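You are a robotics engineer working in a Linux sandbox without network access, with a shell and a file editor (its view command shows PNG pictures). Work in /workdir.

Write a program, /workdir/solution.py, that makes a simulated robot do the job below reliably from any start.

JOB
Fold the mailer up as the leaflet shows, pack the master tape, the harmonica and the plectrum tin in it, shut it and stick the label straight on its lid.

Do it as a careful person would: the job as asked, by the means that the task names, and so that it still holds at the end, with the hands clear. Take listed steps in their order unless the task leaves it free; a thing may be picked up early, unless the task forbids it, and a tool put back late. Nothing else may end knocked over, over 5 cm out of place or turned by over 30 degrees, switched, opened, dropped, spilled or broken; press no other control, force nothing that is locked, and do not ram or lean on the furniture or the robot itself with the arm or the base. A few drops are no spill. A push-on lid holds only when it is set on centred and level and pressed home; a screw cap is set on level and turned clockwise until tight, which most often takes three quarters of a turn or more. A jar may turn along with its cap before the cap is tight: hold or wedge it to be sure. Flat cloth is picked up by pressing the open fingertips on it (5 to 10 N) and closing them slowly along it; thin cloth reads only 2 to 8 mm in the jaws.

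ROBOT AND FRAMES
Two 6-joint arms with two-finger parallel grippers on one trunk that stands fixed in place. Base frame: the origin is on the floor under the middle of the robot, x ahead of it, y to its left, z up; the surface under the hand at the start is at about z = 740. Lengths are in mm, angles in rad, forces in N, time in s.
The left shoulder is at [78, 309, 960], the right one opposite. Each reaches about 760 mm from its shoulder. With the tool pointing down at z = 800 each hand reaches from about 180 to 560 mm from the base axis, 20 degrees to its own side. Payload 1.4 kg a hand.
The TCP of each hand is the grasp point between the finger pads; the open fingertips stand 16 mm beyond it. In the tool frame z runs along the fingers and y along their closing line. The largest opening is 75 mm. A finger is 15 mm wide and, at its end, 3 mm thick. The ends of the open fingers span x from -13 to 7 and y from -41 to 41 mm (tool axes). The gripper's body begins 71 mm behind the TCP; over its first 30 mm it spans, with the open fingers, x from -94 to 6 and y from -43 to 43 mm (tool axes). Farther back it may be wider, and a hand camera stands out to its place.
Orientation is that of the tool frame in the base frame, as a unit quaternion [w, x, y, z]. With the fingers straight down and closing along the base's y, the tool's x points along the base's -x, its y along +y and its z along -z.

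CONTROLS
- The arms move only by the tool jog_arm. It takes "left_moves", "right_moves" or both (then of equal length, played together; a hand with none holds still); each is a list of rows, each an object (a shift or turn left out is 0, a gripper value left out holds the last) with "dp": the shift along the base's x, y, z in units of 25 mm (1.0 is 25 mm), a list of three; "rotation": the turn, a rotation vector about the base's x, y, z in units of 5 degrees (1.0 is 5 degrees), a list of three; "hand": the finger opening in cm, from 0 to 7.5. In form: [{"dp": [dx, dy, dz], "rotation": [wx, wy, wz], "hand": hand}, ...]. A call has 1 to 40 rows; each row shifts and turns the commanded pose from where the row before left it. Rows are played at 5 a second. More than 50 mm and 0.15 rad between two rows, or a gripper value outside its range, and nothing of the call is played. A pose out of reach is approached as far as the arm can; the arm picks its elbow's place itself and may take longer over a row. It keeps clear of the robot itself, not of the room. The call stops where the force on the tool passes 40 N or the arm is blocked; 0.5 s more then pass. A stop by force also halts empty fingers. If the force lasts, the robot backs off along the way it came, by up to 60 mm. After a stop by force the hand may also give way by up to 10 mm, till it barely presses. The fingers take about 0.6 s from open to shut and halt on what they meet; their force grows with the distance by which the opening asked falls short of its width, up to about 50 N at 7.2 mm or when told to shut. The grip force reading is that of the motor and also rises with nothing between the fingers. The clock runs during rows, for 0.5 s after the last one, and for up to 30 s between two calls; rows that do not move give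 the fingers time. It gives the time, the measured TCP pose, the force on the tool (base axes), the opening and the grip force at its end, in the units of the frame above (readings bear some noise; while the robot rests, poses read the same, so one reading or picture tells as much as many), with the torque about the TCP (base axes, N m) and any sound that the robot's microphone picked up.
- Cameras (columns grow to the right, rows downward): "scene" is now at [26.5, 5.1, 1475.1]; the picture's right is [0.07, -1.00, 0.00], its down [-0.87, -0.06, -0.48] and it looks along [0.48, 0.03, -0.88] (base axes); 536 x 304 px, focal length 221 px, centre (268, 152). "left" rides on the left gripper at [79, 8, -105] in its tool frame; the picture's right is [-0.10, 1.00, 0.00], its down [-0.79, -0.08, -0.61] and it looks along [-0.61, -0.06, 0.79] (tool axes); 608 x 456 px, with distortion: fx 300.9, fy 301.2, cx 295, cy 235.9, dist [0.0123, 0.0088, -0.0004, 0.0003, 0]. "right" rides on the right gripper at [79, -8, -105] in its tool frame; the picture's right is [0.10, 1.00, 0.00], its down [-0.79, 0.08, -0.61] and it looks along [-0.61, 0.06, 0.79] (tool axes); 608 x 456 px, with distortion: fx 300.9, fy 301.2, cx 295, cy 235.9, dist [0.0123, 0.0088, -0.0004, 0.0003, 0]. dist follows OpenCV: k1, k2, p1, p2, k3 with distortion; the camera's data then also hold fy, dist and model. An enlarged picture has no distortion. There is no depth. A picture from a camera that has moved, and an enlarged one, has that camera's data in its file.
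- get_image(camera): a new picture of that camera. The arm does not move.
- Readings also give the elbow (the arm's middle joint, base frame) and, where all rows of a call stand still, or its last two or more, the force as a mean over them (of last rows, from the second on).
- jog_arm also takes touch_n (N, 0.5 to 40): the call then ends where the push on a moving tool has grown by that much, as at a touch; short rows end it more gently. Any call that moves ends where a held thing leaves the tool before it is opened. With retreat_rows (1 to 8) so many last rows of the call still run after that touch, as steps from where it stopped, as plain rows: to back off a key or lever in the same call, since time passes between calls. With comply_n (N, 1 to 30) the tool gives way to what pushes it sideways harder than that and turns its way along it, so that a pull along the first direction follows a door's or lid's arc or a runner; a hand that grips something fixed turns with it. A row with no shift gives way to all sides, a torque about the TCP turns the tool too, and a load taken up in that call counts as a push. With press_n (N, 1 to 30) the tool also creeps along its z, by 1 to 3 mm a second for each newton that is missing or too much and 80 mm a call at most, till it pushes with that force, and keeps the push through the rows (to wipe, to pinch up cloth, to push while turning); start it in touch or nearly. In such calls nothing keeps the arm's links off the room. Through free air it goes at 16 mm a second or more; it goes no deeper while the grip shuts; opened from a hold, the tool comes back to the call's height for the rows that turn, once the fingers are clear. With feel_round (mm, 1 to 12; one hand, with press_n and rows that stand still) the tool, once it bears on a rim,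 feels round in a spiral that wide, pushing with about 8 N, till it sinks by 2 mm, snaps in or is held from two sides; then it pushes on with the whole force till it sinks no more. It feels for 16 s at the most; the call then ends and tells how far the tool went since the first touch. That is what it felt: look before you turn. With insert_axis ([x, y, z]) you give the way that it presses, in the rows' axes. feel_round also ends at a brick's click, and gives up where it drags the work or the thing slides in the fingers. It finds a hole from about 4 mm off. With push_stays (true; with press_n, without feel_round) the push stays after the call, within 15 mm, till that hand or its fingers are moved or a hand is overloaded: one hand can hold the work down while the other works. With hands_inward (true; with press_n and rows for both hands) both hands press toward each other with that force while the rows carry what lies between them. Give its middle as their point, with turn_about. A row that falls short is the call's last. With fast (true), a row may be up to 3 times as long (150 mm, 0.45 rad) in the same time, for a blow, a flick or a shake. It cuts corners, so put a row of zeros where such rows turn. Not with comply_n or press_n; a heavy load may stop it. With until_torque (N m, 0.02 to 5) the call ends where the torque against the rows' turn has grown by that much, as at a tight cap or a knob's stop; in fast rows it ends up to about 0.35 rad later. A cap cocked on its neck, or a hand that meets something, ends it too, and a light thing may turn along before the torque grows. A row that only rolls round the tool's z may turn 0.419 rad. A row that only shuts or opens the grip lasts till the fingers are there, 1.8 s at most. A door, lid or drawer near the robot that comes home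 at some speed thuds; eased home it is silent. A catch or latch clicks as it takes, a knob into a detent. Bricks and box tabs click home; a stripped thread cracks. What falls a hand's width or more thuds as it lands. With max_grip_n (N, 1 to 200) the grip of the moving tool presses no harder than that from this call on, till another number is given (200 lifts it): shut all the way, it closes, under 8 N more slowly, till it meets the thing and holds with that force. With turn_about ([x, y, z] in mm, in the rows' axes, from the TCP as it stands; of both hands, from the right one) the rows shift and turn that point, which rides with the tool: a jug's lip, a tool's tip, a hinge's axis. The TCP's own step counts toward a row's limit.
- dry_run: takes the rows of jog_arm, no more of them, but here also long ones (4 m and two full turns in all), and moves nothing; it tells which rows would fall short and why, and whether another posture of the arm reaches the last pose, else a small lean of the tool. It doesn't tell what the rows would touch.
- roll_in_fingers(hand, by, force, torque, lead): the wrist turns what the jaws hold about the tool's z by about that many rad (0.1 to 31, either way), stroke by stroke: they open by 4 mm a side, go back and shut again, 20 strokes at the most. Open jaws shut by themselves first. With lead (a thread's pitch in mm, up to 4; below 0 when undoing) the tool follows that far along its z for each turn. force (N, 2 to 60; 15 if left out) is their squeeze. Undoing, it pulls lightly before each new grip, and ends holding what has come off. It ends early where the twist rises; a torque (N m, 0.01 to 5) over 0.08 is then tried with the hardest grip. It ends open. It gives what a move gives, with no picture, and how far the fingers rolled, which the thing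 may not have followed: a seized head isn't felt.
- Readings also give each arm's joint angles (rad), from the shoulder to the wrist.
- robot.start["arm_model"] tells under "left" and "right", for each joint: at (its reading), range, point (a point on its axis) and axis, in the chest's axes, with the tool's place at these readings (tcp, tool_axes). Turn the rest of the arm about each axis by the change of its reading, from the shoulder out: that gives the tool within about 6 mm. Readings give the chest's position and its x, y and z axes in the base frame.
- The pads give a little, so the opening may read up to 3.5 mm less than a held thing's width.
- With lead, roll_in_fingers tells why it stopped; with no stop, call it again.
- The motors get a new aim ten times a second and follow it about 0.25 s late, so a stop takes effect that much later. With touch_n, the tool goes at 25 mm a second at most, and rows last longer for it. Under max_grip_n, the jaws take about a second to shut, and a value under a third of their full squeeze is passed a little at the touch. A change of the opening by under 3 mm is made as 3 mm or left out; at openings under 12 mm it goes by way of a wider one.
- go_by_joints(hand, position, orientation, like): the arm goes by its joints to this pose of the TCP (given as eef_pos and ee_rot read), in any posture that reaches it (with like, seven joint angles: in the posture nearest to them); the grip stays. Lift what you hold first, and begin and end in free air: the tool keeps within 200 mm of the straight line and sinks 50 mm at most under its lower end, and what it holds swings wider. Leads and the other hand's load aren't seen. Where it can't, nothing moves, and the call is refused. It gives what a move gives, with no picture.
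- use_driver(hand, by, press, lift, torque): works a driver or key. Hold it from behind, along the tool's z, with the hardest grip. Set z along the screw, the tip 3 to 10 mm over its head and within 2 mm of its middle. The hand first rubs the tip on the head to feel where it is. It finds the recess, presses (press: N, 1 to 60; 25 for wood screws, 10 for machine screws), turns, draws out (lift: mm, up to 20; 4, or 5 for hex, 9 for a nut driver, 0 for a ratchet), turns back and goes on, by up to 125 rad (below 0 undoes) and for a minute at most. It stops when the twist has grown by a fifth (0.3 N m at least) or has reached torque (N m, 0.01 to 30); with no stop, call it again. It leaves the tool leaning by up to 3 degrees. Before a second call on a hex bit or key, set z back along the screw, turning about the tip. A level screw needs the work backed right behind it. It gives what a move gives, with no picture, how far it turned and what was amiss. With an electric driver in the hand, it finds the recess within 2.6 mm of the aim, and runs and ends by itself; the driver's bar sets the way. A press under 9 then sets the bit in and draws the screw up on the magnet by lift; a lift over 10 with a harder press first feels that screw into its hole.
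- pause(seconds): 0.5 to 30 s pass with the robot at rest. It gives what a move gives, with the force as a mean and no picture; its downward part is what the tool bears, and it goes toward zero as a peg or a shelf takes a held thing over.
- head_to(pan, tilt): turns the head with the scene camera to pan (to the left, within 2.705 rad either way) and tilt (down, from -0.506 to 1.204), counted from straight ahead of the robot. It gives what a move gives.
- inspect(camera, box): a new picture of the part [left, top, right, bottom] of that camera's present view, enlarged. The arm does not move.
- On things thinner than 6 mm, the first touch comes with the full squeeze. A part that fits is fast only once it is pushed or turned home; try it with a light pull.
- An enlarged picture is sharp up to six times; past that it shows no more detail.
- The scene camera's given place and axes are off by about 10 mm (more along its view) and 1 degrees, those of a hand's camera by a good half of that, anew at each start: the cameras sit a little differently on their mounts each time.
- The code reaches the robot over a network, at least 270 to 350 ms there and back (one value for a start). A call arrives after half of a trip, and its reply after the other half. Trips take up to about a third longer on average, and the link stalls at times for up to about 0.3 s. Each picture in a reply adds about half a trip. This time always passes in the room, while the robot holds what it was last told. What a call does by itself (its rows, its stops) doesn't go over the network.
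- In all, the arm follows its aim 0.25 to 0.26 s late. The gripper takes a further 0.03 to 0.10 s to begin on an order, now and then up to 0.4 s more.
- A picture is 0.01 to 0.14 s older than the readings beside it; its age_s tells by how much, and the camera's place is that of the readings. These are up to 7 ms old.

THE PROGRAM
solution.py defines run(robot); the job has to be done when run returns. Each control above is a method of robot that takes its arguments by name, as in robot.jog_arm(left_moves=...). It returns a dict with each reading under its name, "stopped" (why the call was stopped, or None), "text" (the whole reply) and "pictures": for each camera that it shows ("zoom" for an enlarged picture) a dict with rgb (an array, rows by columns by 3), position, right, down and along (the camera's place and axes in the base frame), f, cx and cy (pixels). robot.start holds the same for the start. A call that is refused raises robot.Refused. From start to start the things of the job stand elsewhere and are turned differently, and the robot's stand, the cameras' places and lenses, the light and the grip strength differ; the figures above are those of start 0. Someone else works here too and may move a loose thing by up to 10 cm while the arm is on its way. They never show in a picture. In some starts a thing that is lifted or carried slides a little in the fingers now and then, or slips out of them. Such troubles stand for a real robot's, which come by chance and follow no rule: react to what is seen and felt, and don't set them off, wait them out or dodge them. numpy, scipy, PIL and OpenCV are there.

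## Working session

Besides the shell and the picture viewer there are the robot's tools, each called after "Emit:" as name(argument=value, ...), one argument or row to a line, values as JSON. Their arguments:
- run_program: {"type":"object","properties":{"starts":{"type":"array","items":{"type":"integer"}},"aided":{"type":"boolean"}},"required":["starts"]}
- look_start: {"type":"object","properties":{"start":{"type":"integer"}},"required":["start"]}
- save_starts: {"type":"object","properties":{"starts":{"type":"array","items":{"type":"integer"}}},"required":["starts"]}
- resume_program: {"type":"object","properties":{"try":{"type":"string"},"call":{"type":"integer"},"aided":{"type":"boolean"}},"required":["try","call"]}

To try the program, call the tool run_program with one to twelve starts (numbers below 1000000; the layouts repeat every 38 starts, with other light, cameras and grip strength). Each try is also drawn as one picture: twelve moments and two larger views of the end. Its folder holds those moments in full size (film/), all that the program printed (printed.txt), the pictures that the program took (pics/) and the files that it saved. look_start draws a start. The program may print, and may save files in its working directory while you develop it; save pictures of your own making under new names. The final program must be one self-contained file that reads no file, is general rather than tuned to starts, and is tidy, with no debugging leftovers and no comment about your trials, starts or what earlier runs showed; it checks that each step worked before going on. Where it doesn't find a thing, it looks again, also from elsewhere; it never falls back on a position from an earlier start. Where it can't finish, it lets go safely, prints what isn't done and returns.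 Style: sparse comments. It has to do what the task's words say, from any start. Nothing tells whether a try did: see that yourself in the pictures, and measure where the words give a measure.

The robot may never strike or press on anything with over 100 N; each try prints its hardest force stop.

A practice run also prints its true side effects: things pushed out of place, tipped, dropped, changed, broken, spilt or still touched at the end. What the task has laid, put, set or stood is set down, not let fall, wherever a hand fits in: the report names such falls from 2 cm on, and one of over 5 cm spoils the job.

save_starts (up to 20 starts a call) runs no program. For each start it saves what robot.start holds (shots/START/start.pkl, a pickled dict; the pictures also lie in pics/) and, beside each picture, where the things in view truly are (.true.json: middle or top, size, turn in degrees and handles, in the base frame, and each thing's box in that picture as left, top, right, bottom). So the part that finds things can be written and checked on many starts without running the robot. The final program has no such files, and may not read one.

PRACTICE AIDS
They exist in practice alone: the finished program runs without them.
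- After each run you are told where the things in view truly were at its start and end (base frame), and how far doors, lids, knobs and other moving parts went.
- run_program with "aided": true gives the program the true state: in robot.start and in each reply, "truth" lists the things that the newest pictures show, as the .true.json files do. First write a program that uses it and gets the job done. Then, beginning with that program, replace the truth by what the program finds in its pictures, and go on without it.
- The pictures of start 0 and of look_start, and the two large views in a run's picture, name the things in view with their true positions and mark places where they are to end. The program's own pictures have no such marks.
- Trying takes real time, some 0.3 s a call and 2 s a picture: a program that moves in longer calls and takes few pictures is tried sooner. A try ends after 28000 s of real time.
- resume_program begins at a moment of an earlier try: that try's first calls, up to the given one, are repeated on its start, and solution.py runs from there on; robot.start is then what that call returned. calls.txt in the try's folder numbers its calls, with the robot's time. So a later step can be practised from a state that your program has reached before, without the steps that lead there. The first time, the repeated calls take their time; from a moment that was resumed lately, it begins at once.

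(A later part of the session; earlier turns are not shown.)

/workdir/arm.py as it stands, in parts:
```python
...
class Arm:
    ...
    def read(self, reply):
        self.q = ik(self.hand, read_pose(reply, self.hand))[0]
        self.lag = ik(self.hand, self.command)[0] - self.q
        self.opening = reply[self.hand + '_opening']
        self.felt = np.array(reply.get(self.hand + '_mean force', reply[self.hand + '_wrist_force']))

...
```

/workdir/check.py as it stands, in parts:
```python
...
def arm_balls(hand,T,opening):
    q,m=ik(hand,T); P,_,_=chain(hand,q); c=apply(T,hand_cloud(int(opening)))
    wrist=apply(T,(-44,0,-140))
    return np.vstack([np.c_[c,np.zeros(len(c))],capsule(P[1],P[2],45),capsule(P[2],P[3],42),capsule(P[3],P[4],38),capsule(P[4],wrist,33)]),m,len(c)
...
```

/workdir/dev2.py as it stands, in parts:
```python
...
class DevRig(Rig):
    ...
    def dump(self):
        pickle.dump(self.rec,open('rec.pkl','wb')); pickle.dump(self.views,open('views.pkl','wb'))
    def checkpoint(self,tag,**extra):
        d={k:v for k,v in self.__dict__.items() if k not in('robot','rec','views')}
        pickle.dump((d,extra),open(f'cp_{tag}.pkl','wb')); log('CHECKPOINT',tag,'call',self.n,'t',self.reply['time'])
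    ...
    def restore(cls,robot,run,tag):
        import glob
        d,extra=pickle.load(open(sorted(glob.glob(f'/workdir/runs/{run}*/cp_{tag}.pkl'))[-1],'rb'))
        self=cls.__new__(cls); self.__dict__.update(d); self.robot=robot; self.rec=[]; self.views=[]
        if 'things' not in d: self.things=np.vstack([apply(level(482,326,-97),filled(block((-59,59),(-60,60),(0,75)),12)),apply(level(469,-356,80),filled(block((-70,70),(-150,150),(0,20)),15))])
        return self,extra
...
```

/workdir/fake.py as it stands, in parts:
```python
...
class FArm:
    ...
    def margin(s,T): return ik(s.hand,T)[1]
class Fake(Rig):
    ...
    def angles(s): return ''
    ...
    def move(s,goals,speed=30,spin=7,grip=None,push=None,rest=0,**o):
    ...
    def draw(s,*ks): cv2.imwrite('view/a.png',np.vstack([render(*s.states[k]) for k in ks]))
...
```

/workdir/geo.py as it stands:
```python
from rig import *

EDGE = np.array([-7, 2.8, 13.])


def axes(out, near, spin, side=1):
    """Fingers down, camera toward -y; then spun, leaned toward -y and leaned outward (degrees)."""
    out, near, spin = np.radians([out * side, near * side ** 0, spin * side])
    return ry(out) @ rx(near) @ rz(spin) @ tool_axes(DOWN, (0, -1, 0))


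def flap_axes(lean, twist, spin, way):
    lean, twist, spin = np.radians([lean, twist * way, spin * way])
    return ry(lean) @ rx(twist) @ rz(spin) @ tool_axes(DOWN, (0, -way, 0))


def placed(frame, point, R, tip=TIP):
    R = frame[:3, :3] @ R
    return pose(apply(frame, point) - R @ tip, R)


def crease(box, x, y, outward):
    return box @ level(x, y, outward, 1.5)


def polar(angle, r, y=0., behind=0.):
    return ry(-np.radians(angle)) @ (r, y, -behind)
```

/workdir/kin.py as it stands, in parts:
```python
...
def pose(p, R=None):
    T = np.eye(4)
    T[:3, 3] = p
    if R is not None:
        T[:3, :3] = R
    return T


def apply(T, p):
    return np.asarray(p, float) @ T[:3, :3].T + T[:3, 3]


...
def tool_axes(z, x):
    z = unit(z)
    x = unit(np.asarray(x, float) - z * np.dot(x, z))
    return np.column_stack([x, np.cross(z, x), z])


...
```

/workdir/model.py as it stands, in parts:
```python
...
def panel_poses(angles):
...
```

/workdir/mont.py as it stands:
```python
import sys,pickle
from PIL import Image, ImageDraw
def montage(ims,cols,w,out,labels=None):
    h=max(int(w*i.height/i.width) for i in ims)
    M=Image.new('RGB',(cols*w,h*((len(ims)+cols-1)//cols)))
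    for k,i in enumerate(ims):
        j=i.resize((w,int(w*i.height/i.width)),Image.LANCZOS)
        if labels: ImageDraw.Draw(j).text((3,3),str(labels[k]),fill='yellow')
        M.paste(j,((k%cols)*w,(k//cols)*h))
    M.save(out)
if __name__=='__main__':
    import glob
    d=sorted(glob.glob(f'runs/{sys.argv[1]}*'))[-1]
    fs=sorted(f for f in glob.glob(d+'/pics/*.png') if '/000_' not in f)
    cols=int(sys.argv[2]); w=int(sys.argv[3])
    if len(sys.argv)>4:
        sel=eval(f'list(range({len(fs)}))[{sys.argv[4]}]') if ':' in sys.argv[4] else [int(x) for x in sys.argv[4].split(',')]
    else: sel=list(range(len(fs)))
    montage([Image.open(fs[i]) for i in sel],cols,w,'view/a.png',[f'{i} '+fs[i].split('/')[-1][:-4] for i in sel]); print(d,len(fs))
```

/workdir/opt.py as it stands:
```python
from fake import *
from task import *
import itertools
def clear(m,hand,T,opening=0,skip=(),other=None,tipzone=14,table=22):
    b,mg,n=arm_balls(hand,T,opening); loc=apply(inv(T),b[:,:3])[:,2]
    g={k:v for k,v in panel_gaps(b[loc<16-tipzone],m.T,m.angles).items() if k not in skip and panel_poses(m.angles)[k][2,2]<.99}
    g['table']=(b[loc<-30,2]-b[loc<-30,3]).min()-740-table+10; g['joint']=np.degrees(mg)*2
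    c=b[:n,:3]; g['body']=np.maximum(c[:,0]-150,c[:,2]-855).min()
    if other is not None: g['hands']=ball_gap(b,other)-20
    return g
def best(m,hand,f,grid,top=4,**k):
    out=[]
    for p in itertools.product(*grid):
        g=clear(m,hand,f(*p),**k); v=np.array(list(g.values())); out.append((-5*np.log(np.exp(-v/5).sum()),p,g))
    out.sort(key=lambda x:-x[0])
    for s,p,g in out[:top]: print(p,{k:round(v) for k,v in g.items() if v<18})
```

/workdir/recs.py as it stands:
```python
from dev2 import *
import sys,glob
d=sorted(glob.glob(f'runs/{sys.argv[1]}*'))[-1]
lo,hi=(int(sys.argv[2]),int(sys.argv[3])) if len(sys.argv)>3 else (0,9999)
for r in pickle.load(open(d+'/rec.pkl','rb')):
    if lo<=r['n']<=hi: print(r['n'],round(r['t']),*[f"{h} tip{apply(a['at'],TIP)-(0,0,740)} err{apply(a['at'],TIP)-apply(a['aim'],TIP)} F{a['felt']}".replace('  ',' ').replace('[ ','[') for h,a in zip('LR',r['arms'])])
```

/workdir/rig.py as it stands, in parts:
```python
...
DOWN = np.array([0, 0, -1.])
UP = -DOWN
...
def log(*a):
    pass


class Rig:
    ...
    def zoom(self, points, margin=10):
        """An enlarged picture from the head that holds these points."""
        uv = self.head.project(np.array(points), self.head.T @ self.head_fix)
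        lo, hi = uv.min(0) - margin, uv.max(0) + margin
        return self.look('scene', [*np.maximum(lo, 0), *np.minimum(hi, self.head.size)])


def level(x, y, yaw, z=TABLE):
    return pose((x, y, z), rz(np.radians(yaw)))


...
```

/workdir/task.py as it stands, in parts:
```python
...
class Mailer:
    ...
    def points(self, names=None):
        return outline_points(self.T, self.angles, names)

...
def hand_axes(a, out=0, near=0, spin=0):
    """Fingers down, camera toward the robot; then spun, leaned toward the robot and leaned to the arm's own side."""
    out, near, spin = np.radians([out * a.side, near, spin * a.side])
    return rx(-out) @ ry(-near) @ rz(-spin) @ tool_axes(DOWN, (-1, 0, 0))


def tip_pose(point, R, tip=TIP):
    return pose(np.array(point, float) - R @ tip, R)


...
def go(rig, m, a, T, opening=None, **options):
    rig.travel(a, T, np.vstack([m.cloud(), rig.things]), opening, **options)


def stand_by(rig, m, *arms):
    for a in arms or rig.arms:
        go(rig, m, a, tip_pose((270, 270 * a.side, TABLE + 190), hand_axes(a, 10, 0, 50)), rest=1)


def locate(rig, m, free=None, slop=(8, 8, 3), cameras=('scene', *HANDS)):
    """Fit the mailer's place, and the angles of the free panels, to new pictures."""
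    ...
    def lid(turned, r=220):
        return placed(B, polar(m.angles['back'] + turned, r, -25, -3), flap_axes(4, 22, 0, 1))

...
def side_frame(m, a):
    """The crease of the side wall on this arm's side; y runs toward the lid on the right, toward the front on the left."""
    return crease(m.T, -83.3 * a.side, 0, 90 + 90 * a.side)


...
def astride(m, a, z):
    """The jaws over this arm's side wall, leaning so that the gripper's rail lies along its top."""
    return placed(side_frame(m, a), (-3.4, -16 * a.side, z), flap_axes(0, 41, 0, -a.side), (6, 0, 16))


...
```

View /workdir/view/a.png

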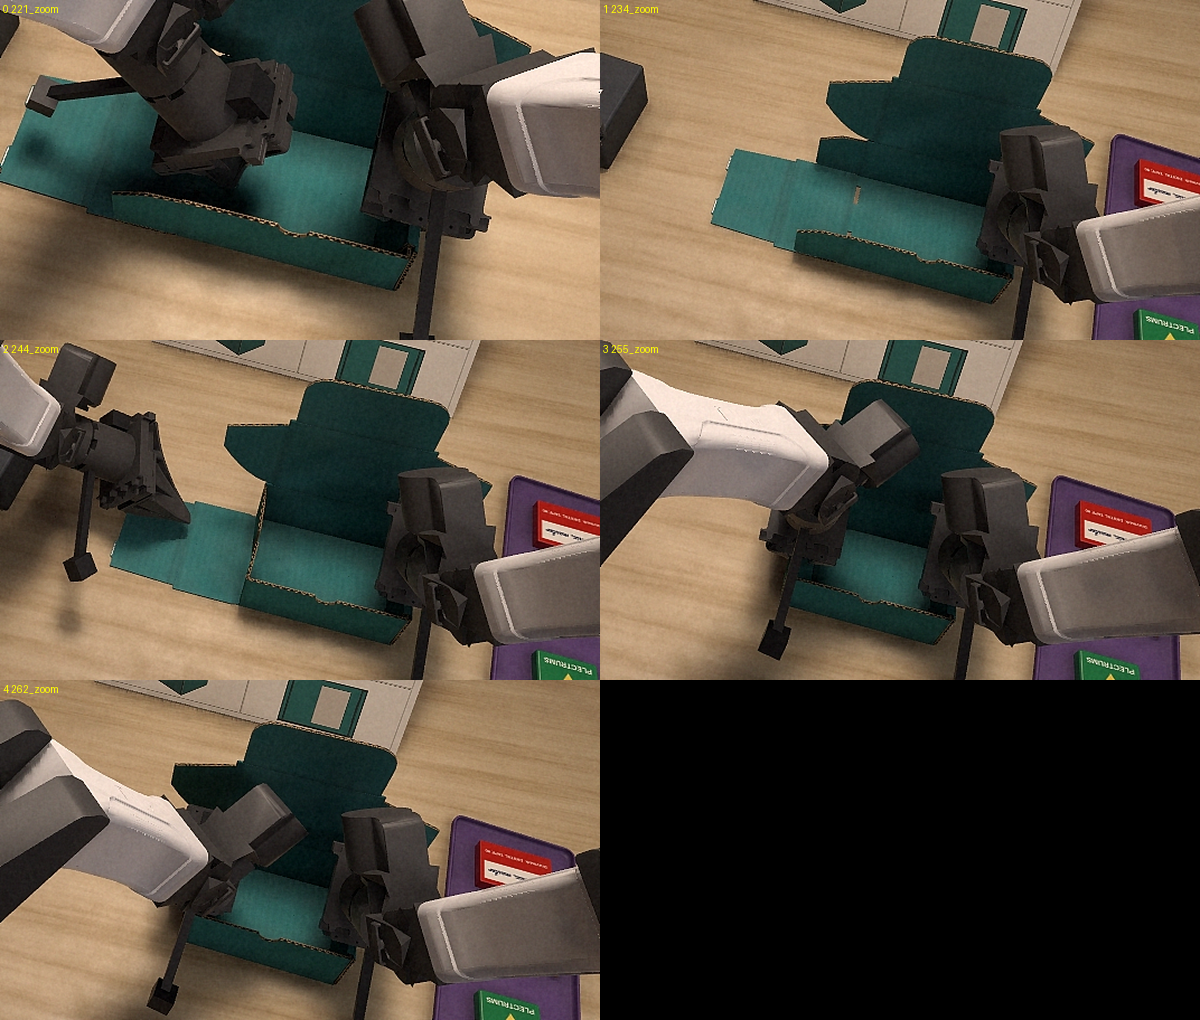

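```bash
cd /workdir
cat > lid.py <<'E'
from task import *


def lid_frame(m):
    """At the lid's hinge: x to the right, y along the lid, z toward its inner side."""
    return m.T @ panel_poses(m.angles)['lid'] @ pose((0, 127.2, .5))


def leave_wall(rig, m, a):
    rig.move({a: astride(m, a, 14)}, push={a: 0 * UP}, speed=8)
    rig.move({}, grip={a: 34}, rest=2)
    rig.move({a: pose(m.T[:3, :3] @ (0, -55, 90)) @ a.aim}, speed=20)


def lid_grasp(m, back=0):
    way = np.array([np.cos(np.radians(35)), -np.sin(np.radians(35)), 0])
    return placed(lid_frame(m), np.array([-56, 62, 0]) - back * way, tool_axes(way, (0, 1, 0)))


def pinch_lid(rig, m):
    L = rig.left
    go(rig, m, L, lid_grasp(m, 95), 45)
    rig.move({L: lid_grasp(m)}, speed=15, rest=1)
    rig.move({}, grip={L: 0}, rest=4)
    log('lid pinch', L.opening, rig.angles())


def fold_tuck(rig, m, most=150):
    L, R = rig.arms
    F = lid_frame(m) @ pose((0, 110, 0))

    def at(angle, r=48, behind=2):
        y, _, z = polar(angle, r, 0, behind)
        return tip_pose(apply(F, (25, y, z)), hand_axes(R, 20, np.interp(angle, (0, 90, 150), (0, 15, 45))), (6, 0, 16))

    def push(angle, force):
        y, _, z = polar(angle + 90, force)
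        return F[:3, :3] @ (0, y, z)
    go(rig, m, R, at(0, 90, 18), 0)
    rig.move({R: at(0, 48, 14)}, speed=15)
    steps = [(0, 0), (20, 1.5), (45, 2.2), (70, 2.5), (95, 2.8), (120, 3), (most, 3.5)]
    rig.move({R: [at(angle) for angle, _ in steps]}, push={R: [push(*s) for s in steps], L: [-push(*s) for s in steps]}, speed=9, rest=20)
    log('tuck', rig.angles())
    rig.move({R: [at(120), at(95), at(70), at(60, 80, 20)]}, push={R: [push(120, 1), 0 * UP], L: 0 * UP}, speed=15)
    m.angles['tuck'] = 85
    log('tuck', rig.angles())


def fold_wing(rig, m, a, most=150):
    F, way = lid_frame(m), -a.side

    def at(angle, r=46, behind=3, u=52):
        x, _, z = polar(angle, r, 0, behind)
        lean, twist, spin = (np.interp(angle, (0, 60, 115, 154), v) for v in ((60, 60, 62, 66), (15, 17, 27, 34), (0, -3, -17, -26)))
        return tip_pose(apply(F, ((72.3 + x) * way, u, z)), side_frame(m, a)[:3, :3] @ flap_axes(lean, twist, spin, way), (6, 0, 16))

    def push(angle, force):
        x, _, z = polar(angle + 90, force)
        return F[:3, :3] @ (x * way, 0, z)
    go(rig, m, a, at(0, 95, 16, 75), 0)
    rig.move({a: [at(0, 80, 16), at(0, 48, 10)]}, speed=15)
    steps = [(0, 0), (20, 1), (45, 1.6), (70, 1.8), (95, 2), (120, 2.2), (most, 2.3)]
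    rig.move({a: [at(angle) for angle, _ in steps]}, push={a: [push(*s) for s in steps]}, speed=9, rest=20)
    log('wing', rig.angles())
    rig.move({a: [at(120), at(95), at(70), at(30, 90, 0, 70)]}, push={a: [push(120, 1), 0 * UP]}, speed=15)
    m.angles['wing' + a.hand[0].upper()] = 85
    log('wing', rig.angles())


def front_grasp(m, a, back=0):
    T = placed(crease(m.T, 0, -56.5, -90), polar(m.angles['front'], 46, -30 * a.side), flap_axes(3, 42, 0, a.side))
    return T @ pose((0, 0, -back))


def pinch_front(rig, m, a):
    go(rig, m, a, front_grasp(m, a, 55), 36)
    rig.move({a: front_grasp(m, a)}, speed=12, rest=1)
    rig.move({}, grip={a: 0}, rest=3)
    rig.move({}, push={a: DOWN * 6}, rest=1)
    log('front pinch', a.opening, rig.angles())


def release(rig, a, opening, back):
    rig.move({}, push={a: 0 * UP}, grip={a: opening}, rest=2)
    rig.move({a: a.aim @ pose((0, 0, -back))}, speed=20)
E
cat > t3.py <<'E'
from fake import *
from task import *
import lid; from lid import *
lid.log=lambda *a:0
import sys
y=float(sys.argv[1])
m=Mailer(level(430,y,-90)); g=Fake(m); L,R=g.arms; g.zoom=lambda *a:0; g.clicks=0
m.angles=dict(back=88,front=88,**{k+s:90 for k in ('outer','top','inner','fear','bear') for s in 'LR'})
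for a in g.arms: a.aim=astride(m,a,8); a.opening=9
leave_wall(g,m,L); leave_wall(g,m,R)
pinch_lid(g,m); fold_tuck(g,m); fold_wing(g,m,R); pinch_front(g,m,R); release(g,L,45,95); fold_wing(g,m,L)
g.draw(*[int(x) for x in sys.argv[2:]])
E
python3 t3.py -93 11 15 23
```

```text
0 leave_wall 10 louterL -0 wp0; ltopL -0 wp0; linnerL -0 wp0; lfearL 3 wp0; lbearL 3 wp0
1 leave_wall 11 louterL 5 wp0; ltopL 4 wp0; linnerL 4 wp0; lfearL 7 wp0
3 leave_wall 10 routerR -0 wp0; rtopR -0 wp0; rinnerR -0 wp0; rfearR 3 wp0; rbearR 3 wp0
4 leave_wall 11 routerR 5 wp0; rtopR 4 wp0; rinnerR 4 wp0; rfearR 7 wp0
travel left (0, 11, 13, 1) 22 625 [39, 38]
7 pinch_lid 23 ljoint -6 wp0 j5; lwingL 6 wp0
8 pinch_lid 24 ljoint -6 wp0 j5; llid -0 wp0; lwingL -1 wp0
travel right (0, 11, 10, 1) 18 1423 [36, 11]
9 fold_tuck 39 rjoint -14 wp19 j3
10 fold_tuck 40 rjoint -15 wp0 j3; rtuck 7 wp0
11 fold_tuck 42 ljoint -6 wp2 j5; llid -0 wp0; lwingL -1 wp0; rjoint -13 wp0 j3; rtuck -1 wp2
12 fold_tuck 44 ljoint -6 wp0 j5; llid -0 wp0; lwingL -1 wp0; rtuck 4 wp2
travel right (0, 0, 3, 1) 35 389 [50, 36]
14 fold_wing 61 rwingR 3 wp1
15 fold_wing 63 rwingR -1 wp6
16 fold_wing 65 rwingR -1 wp0
travel right (0, 0, 9, 1) 25 455 [50, 15]
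19 pinch_front 78 rfront -1 wp0
20 pinch_front 79 rfront -1 wp0
21 release 84 ljoint -6 wp0 j5; lwingL 6 wp0
22 release 85 ljoint -1 wp0 j5
travel left (0, 0, 10, 1) 41 217 [38, 33]
24 fold_wing 61 lwingL 3 wp1
25 fold_wing 63 lwingL -1 wp6
26 fold_wing 65 lwingL -1 wp0
```

View /workdir/view/a.png

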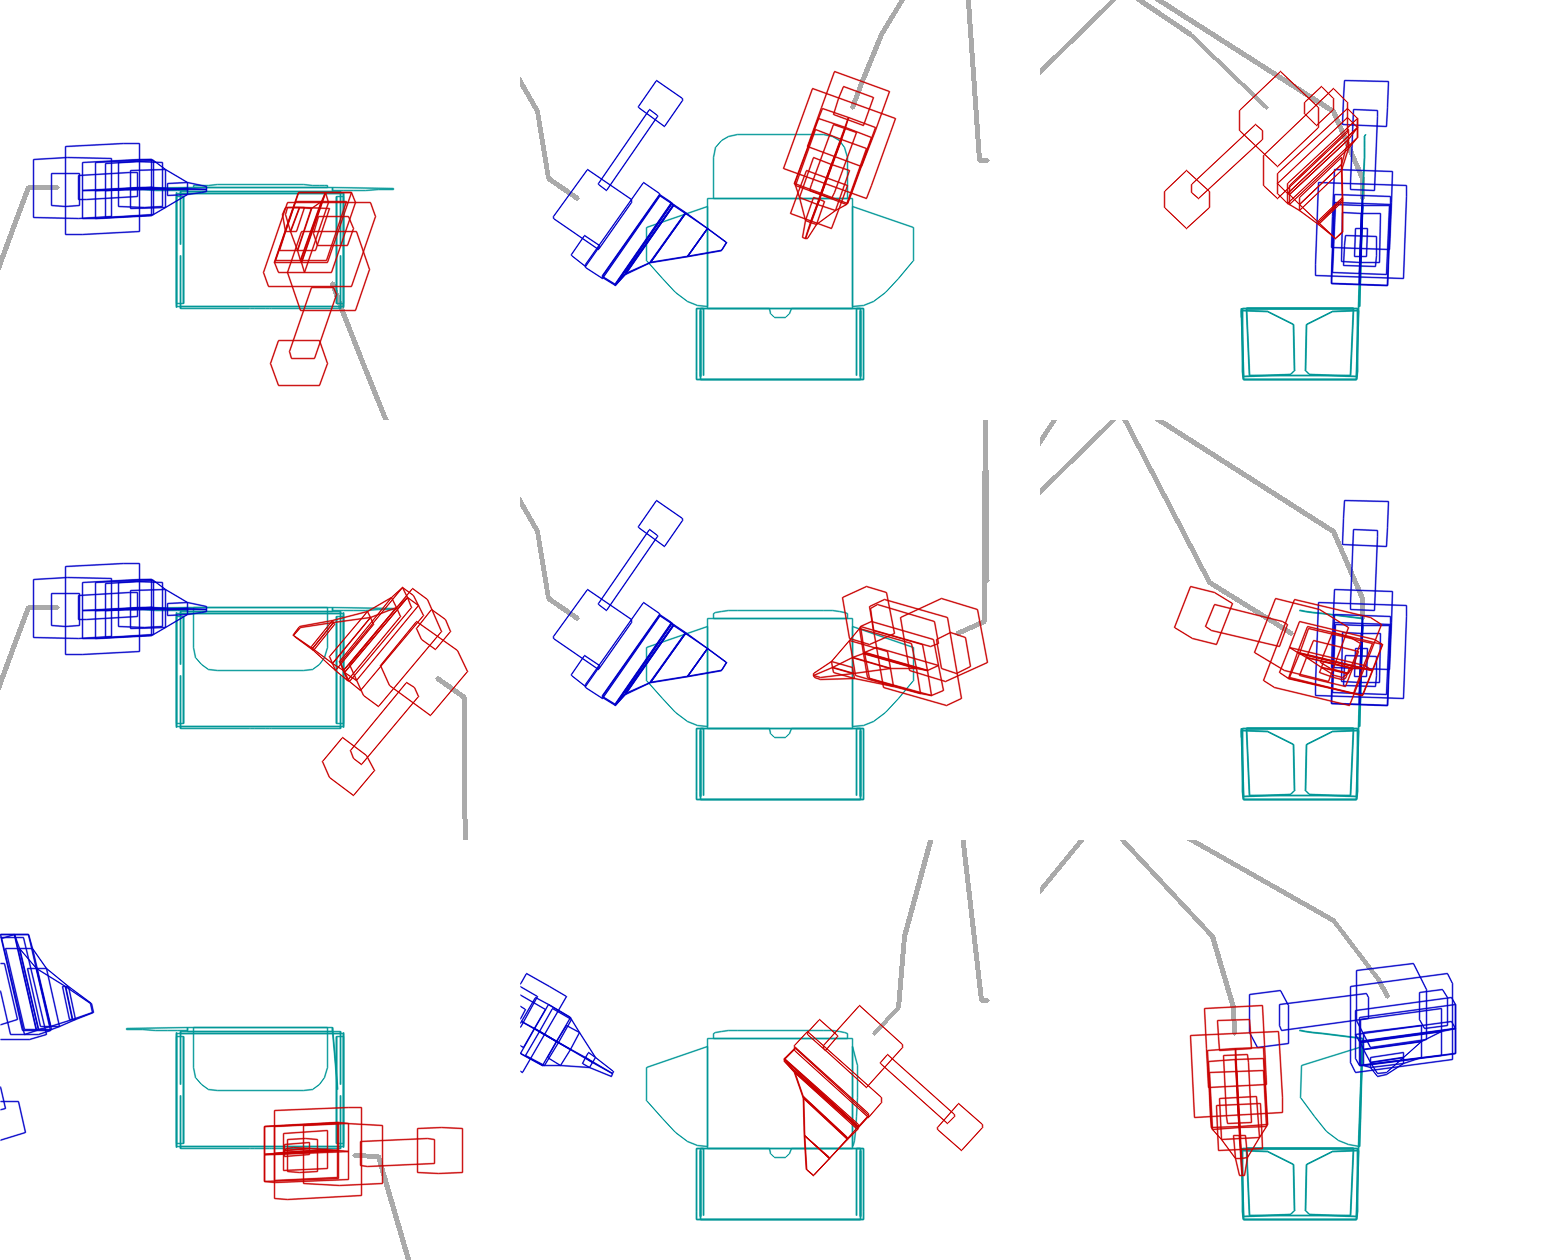

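```bash
cd /workdir; python3 - <<'E'
s=open('lid.py').read()
s=s.replace("""np.radians(35)), -np.sin(np.radians(35)), 0])
    return placed(lid_frame(m), np.array([-56, 62, 0]) - back * way, tool_axes(way, (0, 1, 0)))""","""np.radians(25)), -np.sin(np.radians(25)), 0])
    return placed(lid_frame(m), np.array([-55, 48, 0]) - back * way, tool_axes(way, (0, -1, 0)))""")
open('lid.py','w').write(s)
E
cat > t4.py <<'E'
from opt import *
from lid import *
m=Mailer(level(430,-93,-90)); g=Fake(m); L,R=g.arms
m.angles=dict(back=88,front=88,**{k+s:90 for k in ('outer','top','inner','fear','bear') for s in 'LR'})
print(np.degrees(L.margin(lid_grasp(m))),np.degrees(L.margin(lid_grasp(m,95))))
other=arm_balls('left',lid_grasp(m),3)[0]
F = lid_frame(m) @ pose((0, 110, 0))
for angle in (0,45,90,125,155):
    m.angles['tuck']=angle; print(angle)
    y,_,z=polar(angle,48,0,2)
    best(m,'right',lambda o,n,s:tip_pose(apply(F,(25,y,z)),hand_axes(R,o,n,s),(6,0,16)),[(30,45,60,75),(0,15,30,45),(-30,0,30)],top=4,other=other,tipzone=16)
E
python3 t4.py
```

```text
31.37833719359847 25.837307959927664
0
(45, 45, 30) {'tuck': 2}
(30, 45, 30) {'tuck': 1}
(30, 45, 0) {'tuck': 1}
(30, 30, 30) {'tuck': 1}
45
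(30, 0, 30) {'tuck': 11, 'joint': 17}
(45, 0, 30) {'tuck': 9}
(30, 0, 0) {'tuck': 10}
(30, 0, -30) {'tuck': 8}
90
(30, 15, 30) {'tuck': 15}
(30, 0, 30) {'tuck': 15}
(30, 15, 0) {'tuck': 14}
(30, 30, 30) {'tuck': 13}
125
(30, 45, 30) {'tuck': 15}
(30, 30, 30) {'tuck': 15}
(30, 45, 0) {'tuck': 14}
(30, 45, -30) {'tuck': 11}
155
(30, 45, 30) {'lid': 16, 'tuck': 9}
(45, 45, 30) {'lid': 16, 'tuck': 8}
(30, 45, 0) {'lid': 15, 'tuck': 6}
(60, 45, 30) {'lid': 16, 'tuck': 6, 'wingR': 17}
```

```bash
cd /workdir; python3 - <<'E'
s=open('lid.py').read()
s=s.replace("hand_axes(R, 20, np.interp(angle, (0, 90, 150), (0, 15, 45)))","hand_axes(R, np.interp(angle, (0, 90), (45, 30)), np.interp(angle, (0, 45, 90, 130), (4, 4, 20, 45)), 20)")
open('lid.py','w').write(s)
E
python3 t3.py -93 11 | grep -v leave_wall
cat > solution.py <<'E'
import sys
sys.path.insert(0,'/workdir')
from dev2 import *
import task, lid
from lid import *
task.log=lid.log=log
def run(robot):
    g,e=DevRig.restore(robot,'039','left'); L,R=g.arms; m=e['m']
    try:
        leave_wall(g,m,L); leave_wall(g,m,R); stand_by(g,m)
        m.angles.update(front=88,back=88)
        log(locate(g,m,dict(lid=8),cameras=('scene',)), g.truth['mailer'],g.angles())
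        g.checkpoint('open',m=m)
        pinch_lid(g,m); g.zoom(m.points())
        fold_tuck(g,m,165); g.zoom(m.points())
        fold_wing(g,m,R); g.zoom(m.points())
        pinch_front(g,m,R); release(g,L,45,95); g.zoom(m.points())
        fold_wing(g,m,L); g.zoom(m.points())
        g.checkpoint('wings',m=m)
    finally: g.dump()
E
```

```text
travel left (0, 5, 15, 1) 24 611 [39, 26]
7 pinch_lid 23 lwingL -0 wp0
8 pinch_lid 24 llid -1 wp0; ltuck 6 wp0; lwingL -1 wp0
travel right (0, 29, 3, 1) 33 1125 [36, 17]
9 fold_tuck 39 rjoint -6 wp16 j3
10 fold_tuck 40 rjoint 4 wp0 j3
11 fold_tuck 42 llid -1 wp0; ltuck 6 wp0; lwingL -1 wp0; rtuck -1 wp1
12 fold_tuck 44 llid -1 wp0; ltuck 6 wp0; lwingL -1 wp0; rtuck 4 wp2
travel right (0, 25, 30, 1) 37 350 [50, 36]
14 fold_wing 61 rwingR 3 wp1
15 fold_wing 63 rwingR -1 wp6
16 fold_wing 65 rwingR -1 wp0
travel right (0, 0, 9, 1) 25 455 [50, 15]
19 pinch_front 78 rfront -1 wp0
20 pinch_front 79 rfront -1 wp0
21 release 84 ltuck 6 wp0; lwingL -0 wp0
travel left (0, 0, 31, 1) 39 240 [26, 33]
24 fold_wing 61 lwingL 3 wp1
25 fold_wing 63 lwingL -1 wp6
26 fold_wing 65 lwingL -1 wp0
```

Emit:
resume_program(
  try="039_start21",
  call=215,
  aided=true,
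)

```text
start 21: the program ran to its end; ended at 631 s after 35 calls; force stops 0; side effects: post box front is still touched; picture: runs/040_start21/film.png
truly, at the start (base frame, mm): mailer middle [402.0, -11.0, 741.0], turned -102.0 degrees; master tape middle [550.0, -368.0, 752.0], turned 83.0 degrees; mailer inside top [406.0, -12.0, 743.0], turned -102.0 degrees; harmonica middle [455.0, -352.0, 753.0], turned 76.0 degrees; plectrum tin middle [369.0, -336.0, 752.0], turned 86.0 degrees; label middle [439.0, 334.0, 815.0], turned -97.0 degrees; label feeder middle [476.0, 329.0, 777.0], turned -97.0 degrees; mailer left inner wall middle [443.0, 181.0, 741.0], turned to 0.0 degrees (shut 90.0, open 0.0); purple post tray middle [463.0, -353.0, 746.0], turned 80.0 degrees; mailer left wall top middle [435.0, 144.0, 741.0], turned to 0.0 degrees (shut 90.0, open 0.0); mailer left front ear middle [335.0, 111.0, 741.0], turned to -0.0 degrees (shut 90.0, open 0.0); mailer left outer wall middle [427.0, 106.0, 741.0], turned to -0.0 degrees (shut 90.0, open 0.0); mailer right inner wall middle [362.0, -203.0, 741.0], turned to 0.0 degrees (shut 90.0, open 0.0); mailer front wall middle [313.0, 8.0, 741.0], turned to 0.0 degrees (shut 90.0, open 0.0); mailer left back ear middle [513.0, 74.0, 741.0], turned to 0.0 degrees (shut 90.0, open 0.0)
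truly, at the end (base frame, mm): mailer middle [415.0, -91.0, 742.0], turned -92.0 degrees; master tape middle [551.0, -372.0, 752.0], turned 85.0 degrees; mailer inside top [419.0, -91.0, 744.0], turned -92.0 degrees; harmonica middle [456.0, -358.0, 753.0], turned 78.0 degrees; plectrum tin middle [370.0, -345.0, 752.0], turned 88.0 degrees; label middle [439.0, 334.0, 815.0], turned -97.0 degrees; mailer right front ear middle [380.0, -170.0, 776.0], turned to 89.5 degrees (shut 90.0, open 0.0); mailer front wall middle [358.0, -89.0, 777.0], turned to 90.3 degrees (shut 90.0, open 0.0); mailer right inner wall middle [412.0, -168.0, 779.0], turned to 98.1 degrees (shut 90.0, open 0.0); mailer right wall top middle [411.0, -171.0, 814.0], turned to 81.3 degrees (shut 90.0, open 0.0); mailer right outer wall middle [411.0, -175.0, 778.0], turned to 89.7 degrees (shut 90.0, open 0.0); mailer left lid wing middle [458.0, 3.0, 867.0], turned to 25.4 degrees (shut 90.0, open 0.0); mailer right back ear middle [442.0, -172.0, 776.0], turned to 89.5 degrees (shut 90.0, open 0.0); mailer right lid wing middle [438.0, -171.0, 867.0], turned to 74.9 degrees (shut 90.0, open 0.0); mailer left wall top middle [417.0, -11.0, 813.0], turned to 87.9 degrees (shut 90.0, open 0.0); mailer back wall middle [470.0, -93.0, 778.0], turned to 91.0 degrees (shut 90.0, open 0.0)
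truly, parts that move: mailer left inner wall turns from 90 (shut) to 0 (open) degrees: 0 at the start, 0 to 109.2 on the way, 91.5 at the end; mailer left wall top turns from 90 (shut) to 0 (open) degrees: 0 at the start, 0 to 95.8 on the way, 87.9 at the end; mailer left front ear turns from 90 (shut) to 0 (open) degrees: -0 at the start, -0.6 to 162.6 on the way, 89.5 at the end; mailer left outer wall turns from 90 (shut) to 0 (open) degrees: -0 at the start, -0 to 90.1 on the way, 89.6 at the end; mailer right inner wall turns from 90 (shut) to 0 (open) degrees: 0 at the start, 0 to 112.4 on the way, 98.1 at the end; mailer front wall turns from 90 (shut) to 0 (open) degrees: 0 at the start, 0 to 90.4 on the way, 90.3 at the end; mailer left back ear turns from 90 (shut) to 0 (open) degrees: 0 at the start, -0.8 to 163 on the way, 89.5 at the end; mailer right front ear turns from 90 (shut) to 0 (open) degrees: 89.4 at the start, 89.4 to 89.9 on the way, 89.5 at the end
```

```bash
cd /workdir; grep -v ^travel $(ls -d runs/* | tail -1)/log.txt | sed -E 's/ (fear|bear|outer)[LR]=[-0-9.]+//g'; python3 mont.py 040 3 450 1:
```

```text
locate [435.5 -95.4] -92.52 {'lid': 2} moved [ 1.8  2.8 -0.7] sd [1.7 1.8 0.3 0.3] 358 433
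0.83 {'name': 'mailer', 'centre': [431.0, -93.0, 741.0], 'size': [166.0, 113.0, 3.0], 'yaw': -93.0, 'tilt': 0, 'foot_top_z': [740.0, 743.0], 'n': 224} front=89.0 lid=-0.6 innerR=97.2 topR=82.2 tuck=-1.0
CHECKPOINT open call 224 t 552.0
lid pinch 2.4 back=89.3 front=89.2 innerL=91.0 wingL=0.6 topL=88.4 lid=0.4 tuck=-1.0
tuck back=89.8 front=89.3 innerL=91.0 wingL=0.7 topL=88.4 lid=0.8 topR=82.1 tuck=56.7
tuck back=89.9 front=89.4 innerL=91.0 wingL=1.7 topL=88.4 lid=-0.6 topR=82.1 tuck=30.3
wing back=89.9 innerL=91.0 wingL=0.6 topL=88.4 innerR=97.2 wingR=134.4 topR=82.1 tuck=30.3
wing back=89.9 innerL=91.0 wingL=0.6 topL=88.4 innerR=97.2 wingR=76.9 topR=82.1 tuck=30.3
front pinch 2.4 front=87.9 innerL=91.4 wingL=1.7 topL=88.0 lid=-0.7 innerR=98.0 topR=81.3
wing front=90.4 innerL=91.5 wingL=48.4 topL=88.0 lid=4.7 innerR=98.1 wingR=76.9 topR=81.3
wing back=91.0 front=90.3 innerL=91.5 wingL=25.4 topL=88.0 lid=4.7 innerR=98.1 wingR=74.9 topR=81.3
CHECKPOINT wings call 250 t 630.1
runs/040_start21 7
```

View /workdir/view/a.png

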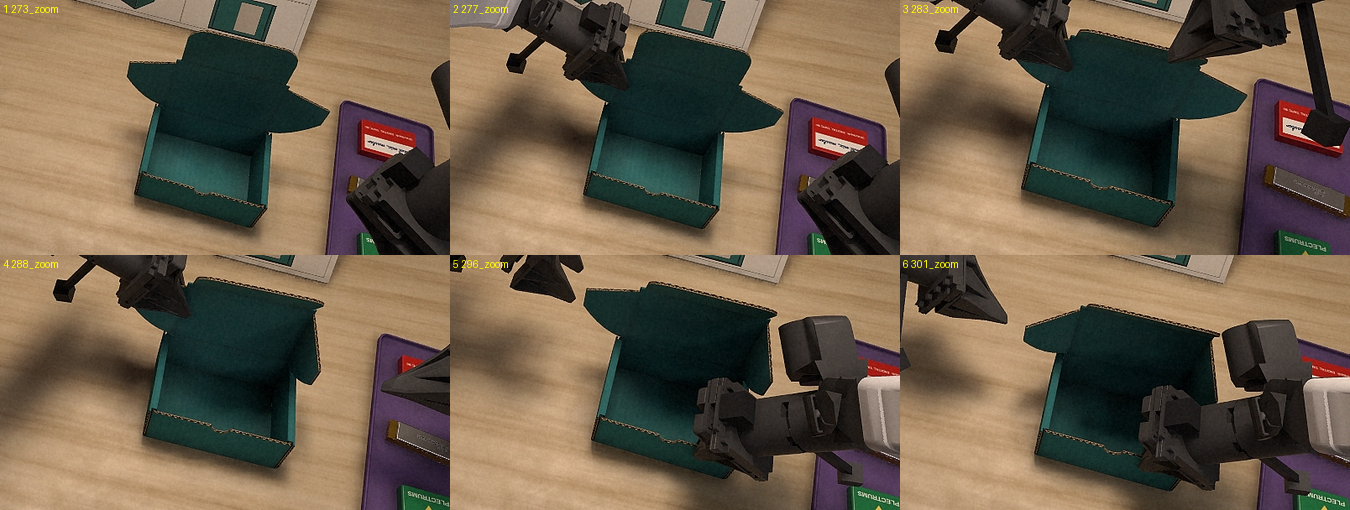

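```bash
cd /workdir; python3 recs.py 040 224 250; python3 - <<'E'
import pickle,glob
for v in pickle.load(open(glob.glob('runs/040*/views.pkl')[0],'rb')):
    t=v['truth']['mailer']; print(v['n'],t['centre'],t['yaw'],t['tilt'],t['n'])
E
```

```text
225 556 L tip[500.5 45.6 153.3] err[-0.2 2.6 -6.5] F[-3.5 -0.4 -0.9] R tip[271.7 -272.4 192.3] err[1.7 -2.4 2.3] F[0.3 0.6 -1.7]
226 559 L tip[494.3 -43.2 118.6] err[-2.4 -0.2 -1. ] F[-4.  1.3 1.3] R tip[271.8 -272.4 192.4] err[1.8 -2.4 2.4] F[-0.3 1. -0.9]
227 561 L tip[495.6 -44.6 119.6] err[-1. -1.5 -0. ] F[-2.5 0.9 0.4] R tip[272. -272.3 192.6] err[2. -2.3 2.6] F[-0.4 0.6 -1.5]
229 566 L tip[495.5 -44.9 119.4] err[-1.1 -1.9 -0.3] F[-2.5 1.6 0. ] R tip[509.6 -126.7 262.6] err[1.7 -2.8 -5.1] F[-1.5 0.6 0.3]
230 568 L tip[496. -45. 119.8] err[-0.6 -1.9 0.1] F[-1.5 1.8 1.4] R tip[512.5 -124.  228. ] err[-0. -1.4 -3. ] F[4.8 -0.6 0.3]
231 577 L tip[495.5 -44.3 120.1] err[-1.2 -1.3 0.4] F[2.9 1.4 -0.3] R tip[512.7 -124.7 172.7] err[30.5 -2.2 33.1] F[0.3 -0.5 5.9]
232 580 L tip[492.7 -43.9 119. ] err[-3.9 -0.8 -0.7] F[1.9 -1.1 -1.2] R tip[445.1 -122.2 242.2] err[5.8 -2.8 1.2] F[-1.8 0.1 -1.6]
234 584 L tip[495.2 -43.3 119.7] err[-1.5 -0.3 0. ] F[1.8 -0.2 -0.7] R tip[510.6 -267.4 143.2] err[2.8 -0.2 -4. ] F[-0.6 -0.8 0.3]
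235 586 L tip[495.3 -43.1 119.7] err[-1.4 -0.1 0. ] F[0.8 -0.5 0.2] R tip[505.1 -220.8 124.1] err[1.3 -0.8 -0.1] F[2. -2. -1.3]
236 594 L tip[504.2 -35.7 120.2] err[7.6 7.3 0.5] F[2.  0.6 -0.2] R tip[475.7 -136.9 120.6] err[4.9 -2.9 -2.3] F[-0.8 -1.8 1.5]
237 598 L tip[504. -35.8 120.3] err[7.4 7.2 0.6] F[1.7 0.1 -0.3] R tip[450.2 -249.1 140. ] err[2.6 -1.5 -2.5] F[-1.7 2.5 1. ]
239 604 L tip[503.7 -36.2 120.3] err[7.1 6.8 0.6] F[2.4 0.1 -0.7] R tip[369.7 -162.4  85.6] err[-2.7 -2.9 -2.7] F[0.4 -0.2 0.6]
240 606 L tip[504.3 -35.6 120.4] err[7.7 7.4 0.7] F[1. -0.5 -0.4] R tip[376.7 -125.6  45. ] err[0.6 -2.8 -2.5] F[0. -0.9 1.9]
241 607 L tip[498.8 -37.9 120.3] err[2.2 5.1 0.6] F[1.3 0.7 0.5] R tip[381.4 -126.  45.1] err[5.3 -3.2 -2.4] F[2.5 -1.  0.2]
242 609 L tip[498.5 -38.1 120.4] err[1.8 4.9 0.8] F[0.4 0.3 0.5] R tip[379.4 -126.2  44. ] err[3.2 -3.4 -3.4] F[3.9 -0.7 1.8]
243 610 L tip[499.7 -38.4 119.7] err[3.1 4.6 0. ] F[-0.6 0.8 0. ] R tip[378.2 -126.4  44.1] err[2.1 -3.6 -3.3] F[3.4 0. 2.1]
244 612 L tip[505.9 44.4 156.1] err[5.2 1.4 -3.7] F[0.3 -0.3 -1.6] R tip[377.7 -126.3  44.1] err[1.6 -3.5 -3.3] F[2.3 -1.2 2.4]
246 616 L tip[520.7 69.3 146.9] err[-1.8 -0. -0.3] F[-2.8 0.7 0.7] R tip[377.4 -126.4  44.3] err[1.3 -3.6 -3.2] F[3.5 -0.4 1.2]
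247 618 L tip[513.  21.5 122.8] err[-1.4 -1.2 -1.4] F[3.1 -0.3 -0.9] R tip[377.2 -126.4  44.2] err[1.1 -3.6 -3.3] F[3.5 1.4 1.3]
248 627 L tip[498.4 -44.9 123.7] err[24.3 15.1 0.8] F[-0.7 6.2 2.2] R tip[370.1 -130.8  44.6] err[-6.1 -8. -2.9] F[1.2 -1.8 4.7]
249 630 L tip[463.2 54.8 139.4] err[2.4 -0.4 -3.2] F[-0.9 -0.7 -1.6] R tip[364.7 -127.2  45. ] err[-11.4 -4.4 -2.4] F[1. 0.6 4.4]
224 [431.0, -93.0, 741.0] -93.0 0 224
228 [430.0, -97.0, 742.0] -93.0 0 228
233 [428.0, -97.0, 742.0] -93.0 0 233
238 [442.0, -91.0, 742.0] -91.0 0 238
245 [432.0, -92.0, 743.0] -93.0 1 245
250 [415.0, -91.0, 742.0] -92.0 1 250
```

```bash
cd /workdir; cat > solution.py <<'E'
import sys
sys.path.insert(0,'/workdir')
from dev2 import *
import task, lid
from lid import *
task.log=lid.log=log
def run(robot):
    g,e=DevRig.restore(robot,'040','open'); L,R=g.arms; m=e['m']
    try:
        pinch_lid(g,m); g.zoom(m.points())
        F = lid_frame(m) @ pose((0, 110, 0))
        def at(angle, r=52, behind=2):
            y, _, z = polar(angle, r, 0, behind)
            return tip_pose(apply(F, (25, y, z)), hand_axes(R, np.interp(angle, (0, 90), (45, 30)), np.interp(angle, (0, 45, 90, 130), (4, 4, 20, 45)), 20), (6, 0, 16))
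        def push(angle, force):
            y, _, z = polar(angle + 90, force)
            return F[:3, :3] @ (0, y, z)
        go(g, m, R, at(0, 90, 18), 0)
        g.move({R: at(0, 52, 14)}, speed=15)
        for s in [(0, 0), (20, 2.5), (45, 3.5), (70, 4), (95, 4), (120, 4), (140, 4.5),(160,5),(175,5)]:
            g.move({R: at(s[0])}, push={R: push(*s), L: -push(*s)}, speed=9, rest=2)
            p=apply(inv(F)@R.at,(6,0,16)); log(s,p,np.degrees(np.arctan2(p[2],p[1])),R.felt,g.angles())
            g.zoom(m.points())
        g.move({R: [at(120), at(95), at(70), at(60, 80, 20)]}, push={R: [push(120, 1), 0 * UP], L: 0 * UP}, speed=15); log(g.angles())
    finally: g.dump()
E
```

```text
(no output)
```

Emit:
resume_program(
  try="040_start21",
  call=224,
  aided=true,
)

```text
start 21: the program ran to its end; ended at 593 s after 25 calls; force stops 0; side effects: post box lid is still touched; post box left dust is still touched; picture: runs/041_start21/film.png
truly, at the start (base frame, mm): mailer middle [402.0, -11.0, 741.0], turned -102.0 degrees; master tape middle [550.0, -368.0, 752.0], turned 83.0 degrees; mailer inside top [406.0, -12.0, 743.0], turned -102.0 degrees; harmonica middle [455.0, -352.0, 753.0], turned 76.0 degrees; plectrum tin middle [369.0, -336.0, 752.0], turned 86.0 degrees; label middle [439.0, 334.0, 815.0], turned -97.0 degrees; label feeder middle [476.0, 329.0, 777.0], turned -97.0 degrees; mailer left inner wall middle [443.0, 181.0, 741.0], turned to 0.0 degrees (shut 90.0, open 0.0); purple post tray middle [463.0, -353.0, 746.0], turned 80.0 degrees; mailer left wall top middle [435.0, 144.0, 741.0], turned to 0.0 degrees (shut 90.0, open 0.0); mailer left front ear middle [335.0, 111.0, 741.0], turned to -0.0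 degrees (shut 90.0, open 0.0); mailer left outer wall middle [427.0, 106.0, 741.0], turned to -0.0 degrees (shut 90.0, open 0.0); mailer right inner wall middle [362.0, -203.0, 741.0], turned to 0.0 degrees (shut 90.0, open 0.0); mailer front wall middle [313.0, 8.0, 741.0], turned to 0.0 degrees (shut 90.0, open 0.0); mailer left back ear middle [513.0, 74.0, 741.0], turned to 0.0 degrees (shut 90.0, open 0.0)
truly, at the end (base frame, mm): mailer middle [432.0, -98.0, 742.0], turned -92.0 degrees; master tape middle [551.0, -372.0, 752.0], turned 85.0 degrees; mailer inside top [436.0, -98.0, 743.0], turned -92.0 degrees; harmonica middle [456.0, -358.0, 753.0], turned 78.0 degrees; plectrum tin middle [370.0, -345.0, 752.0], turned 88.0 degrees; label middle [439.0, 334.0, 815.0], turned -97.0 degrees; mailer left lid wing middle [493.0, -1.0, 867.0], turned to -1.6 degrees (shut 90.0, open 0.0); mailer lid middle [489.0, -99.0, 868.0], turned to -0.4 degrees (shut 90.0, open 0.0); mailer left wall top middle [434.0, -17.0, 813.0], turned to 88.4 degrees (shut 90.0, open 0.0); mailer tuck flap middle [458.0, -98.0, 919.0], turned to 96.8 degrees (shut 90.0, open 0.0); mailer left inner wall middle [434.0, -21.0, 778.0], turned to 91.0 degrees (shut 90.0, open 0.0); mailer left outer wall middle [434.0, -14.0, 777.0], turned to 89.6 degrees (shut 90.0, open 0.0); mailer back wall middle [488.0, -99.0, 777.0], turned to 89.8 degrees (shut 90.0, open 0.0); mailer left front ear middle [402.0, -17.0, 776.0], turned to 89.5 degrees (shut 90.0, open 0.0); mailer right lid wing middle [486.0, -198.0, 867.0], turned to 0.0 degrees (shut 90.0, open 0.0); mailer front wall middle [375.0, -96.0, 777.0], turned to 89.4 degrees (shut 90.0, open 0.0)
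truly, parts that move: mailer left inner wall turns from 90 (shut) to 0 (open) degrees: 0 at the start, 0 to 91 on the way, 91 at the end; mailer left wall top turns from 90 (shut) to 0 (open) degrees: 0 at the start, 0 to 89.2 on the way, 88.4 at the end; mailer left front ear turns from 90 (shut) to 0 (open) degrees: -0 at the start, -0 to 89.6 on the way, 89.5 at the end; mailer left outer wall turns from 90 (shut) to 0 (open) degrees: -0 at the start, -0 to 90.1 on the way, 89.6 at the end; mailer right inner wall turns from 90 (shut) to 0 (open) degrees: 0 at the start, 0 to 97.2 on the way, 97.2 at the end; mailer front wall turns from 90 (shut) to 0 (open) degrees: 0 at the start, 0 to 89.4 on the way, 89.4 at the end; mailer left back ear turns from 90 (shut) to 0 (open) degrees: 0 at the start, 0 to 0 on the way, 0 at the end; mailer right outer wall turns from 90 (shut) to 0 (open) degrees: 89.8 at the start, 89.7 to 90 on the way, 89.7 at the end
```

```bash
cd /workdir; grep -v ^travel $(ls -d runs/* | tail -1)/log.txt | sed -E 's/ (fear|bear|outer|top|inner)[LR]=[-0-9.]+//g'; python3 mont.py 041 3 450 2:
```

```text
lid pinch 2.4 back=89.3 front=89.2 wingL=0.3 lid=0.3 tuck=-1.0
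(0, 0) [27.2 49.7 -5. ] -5.74 [ 2.6 -0.5 -0.2] back=89.3 front=89.3 wingL=0.2 lid=0.3 tuck=1.0
(20, 2.5) [26.9 48.7 12.8] 14.76 [ 6.5 -0.5  2. ] back=89.5 front=89.3 wingL=1.3 lid=2.5 tuck=11.9
(45, 3.5) [28.5 36.2 26.3] 35.96 [ 6.3 -0.6  2.9] back=89.6 front=89.4 wingL=2.4 lid=2.4 tuck=28.2
(70, 4) [26.8 16.2 48. ] 71.34 [4.5 0.2 3.6] back=89.7 front=89.4 wingL=2.6 lid=2.3 tuck=67.4
(95, 4) [28.2 -4.4 48.6] 95.16 [3.1 0.8 3.2] back=89.7 front=89.4 wingL=2.3 lid=1.2 tuck=93.4
(120, 4) [ 28.9 -24.2  42.4] 119.66 [1.5 0.2 2.5] back=89.7 front=89.4 wingL=2.0 lid=1.1 tuck=118.3
(140, 4.5) [ 29.  -38.3  27.8] 144.09 [-1.6 -0.3  4.3] back=89.7 wingL=1.1 lid=0.3 tuck=143.6
(160, 5) [ 27.4 -50.2  13.7] 164.78 [-5.9 -0.2  0.7] back=89.7 wingL=-0.9 lid=-0.3 tuck=166.6
(175, 5) [ 22.2 -52.1   5.6] 173.9 [-9.5 -0.3  1.1] back=89.7 wingL=-2.9 lid=1.5 tuck=166.7
back=89.8 front=89.4 wingL=-1.6 lid=-0.4 tuck=96.8
runs/041_start21 11
```

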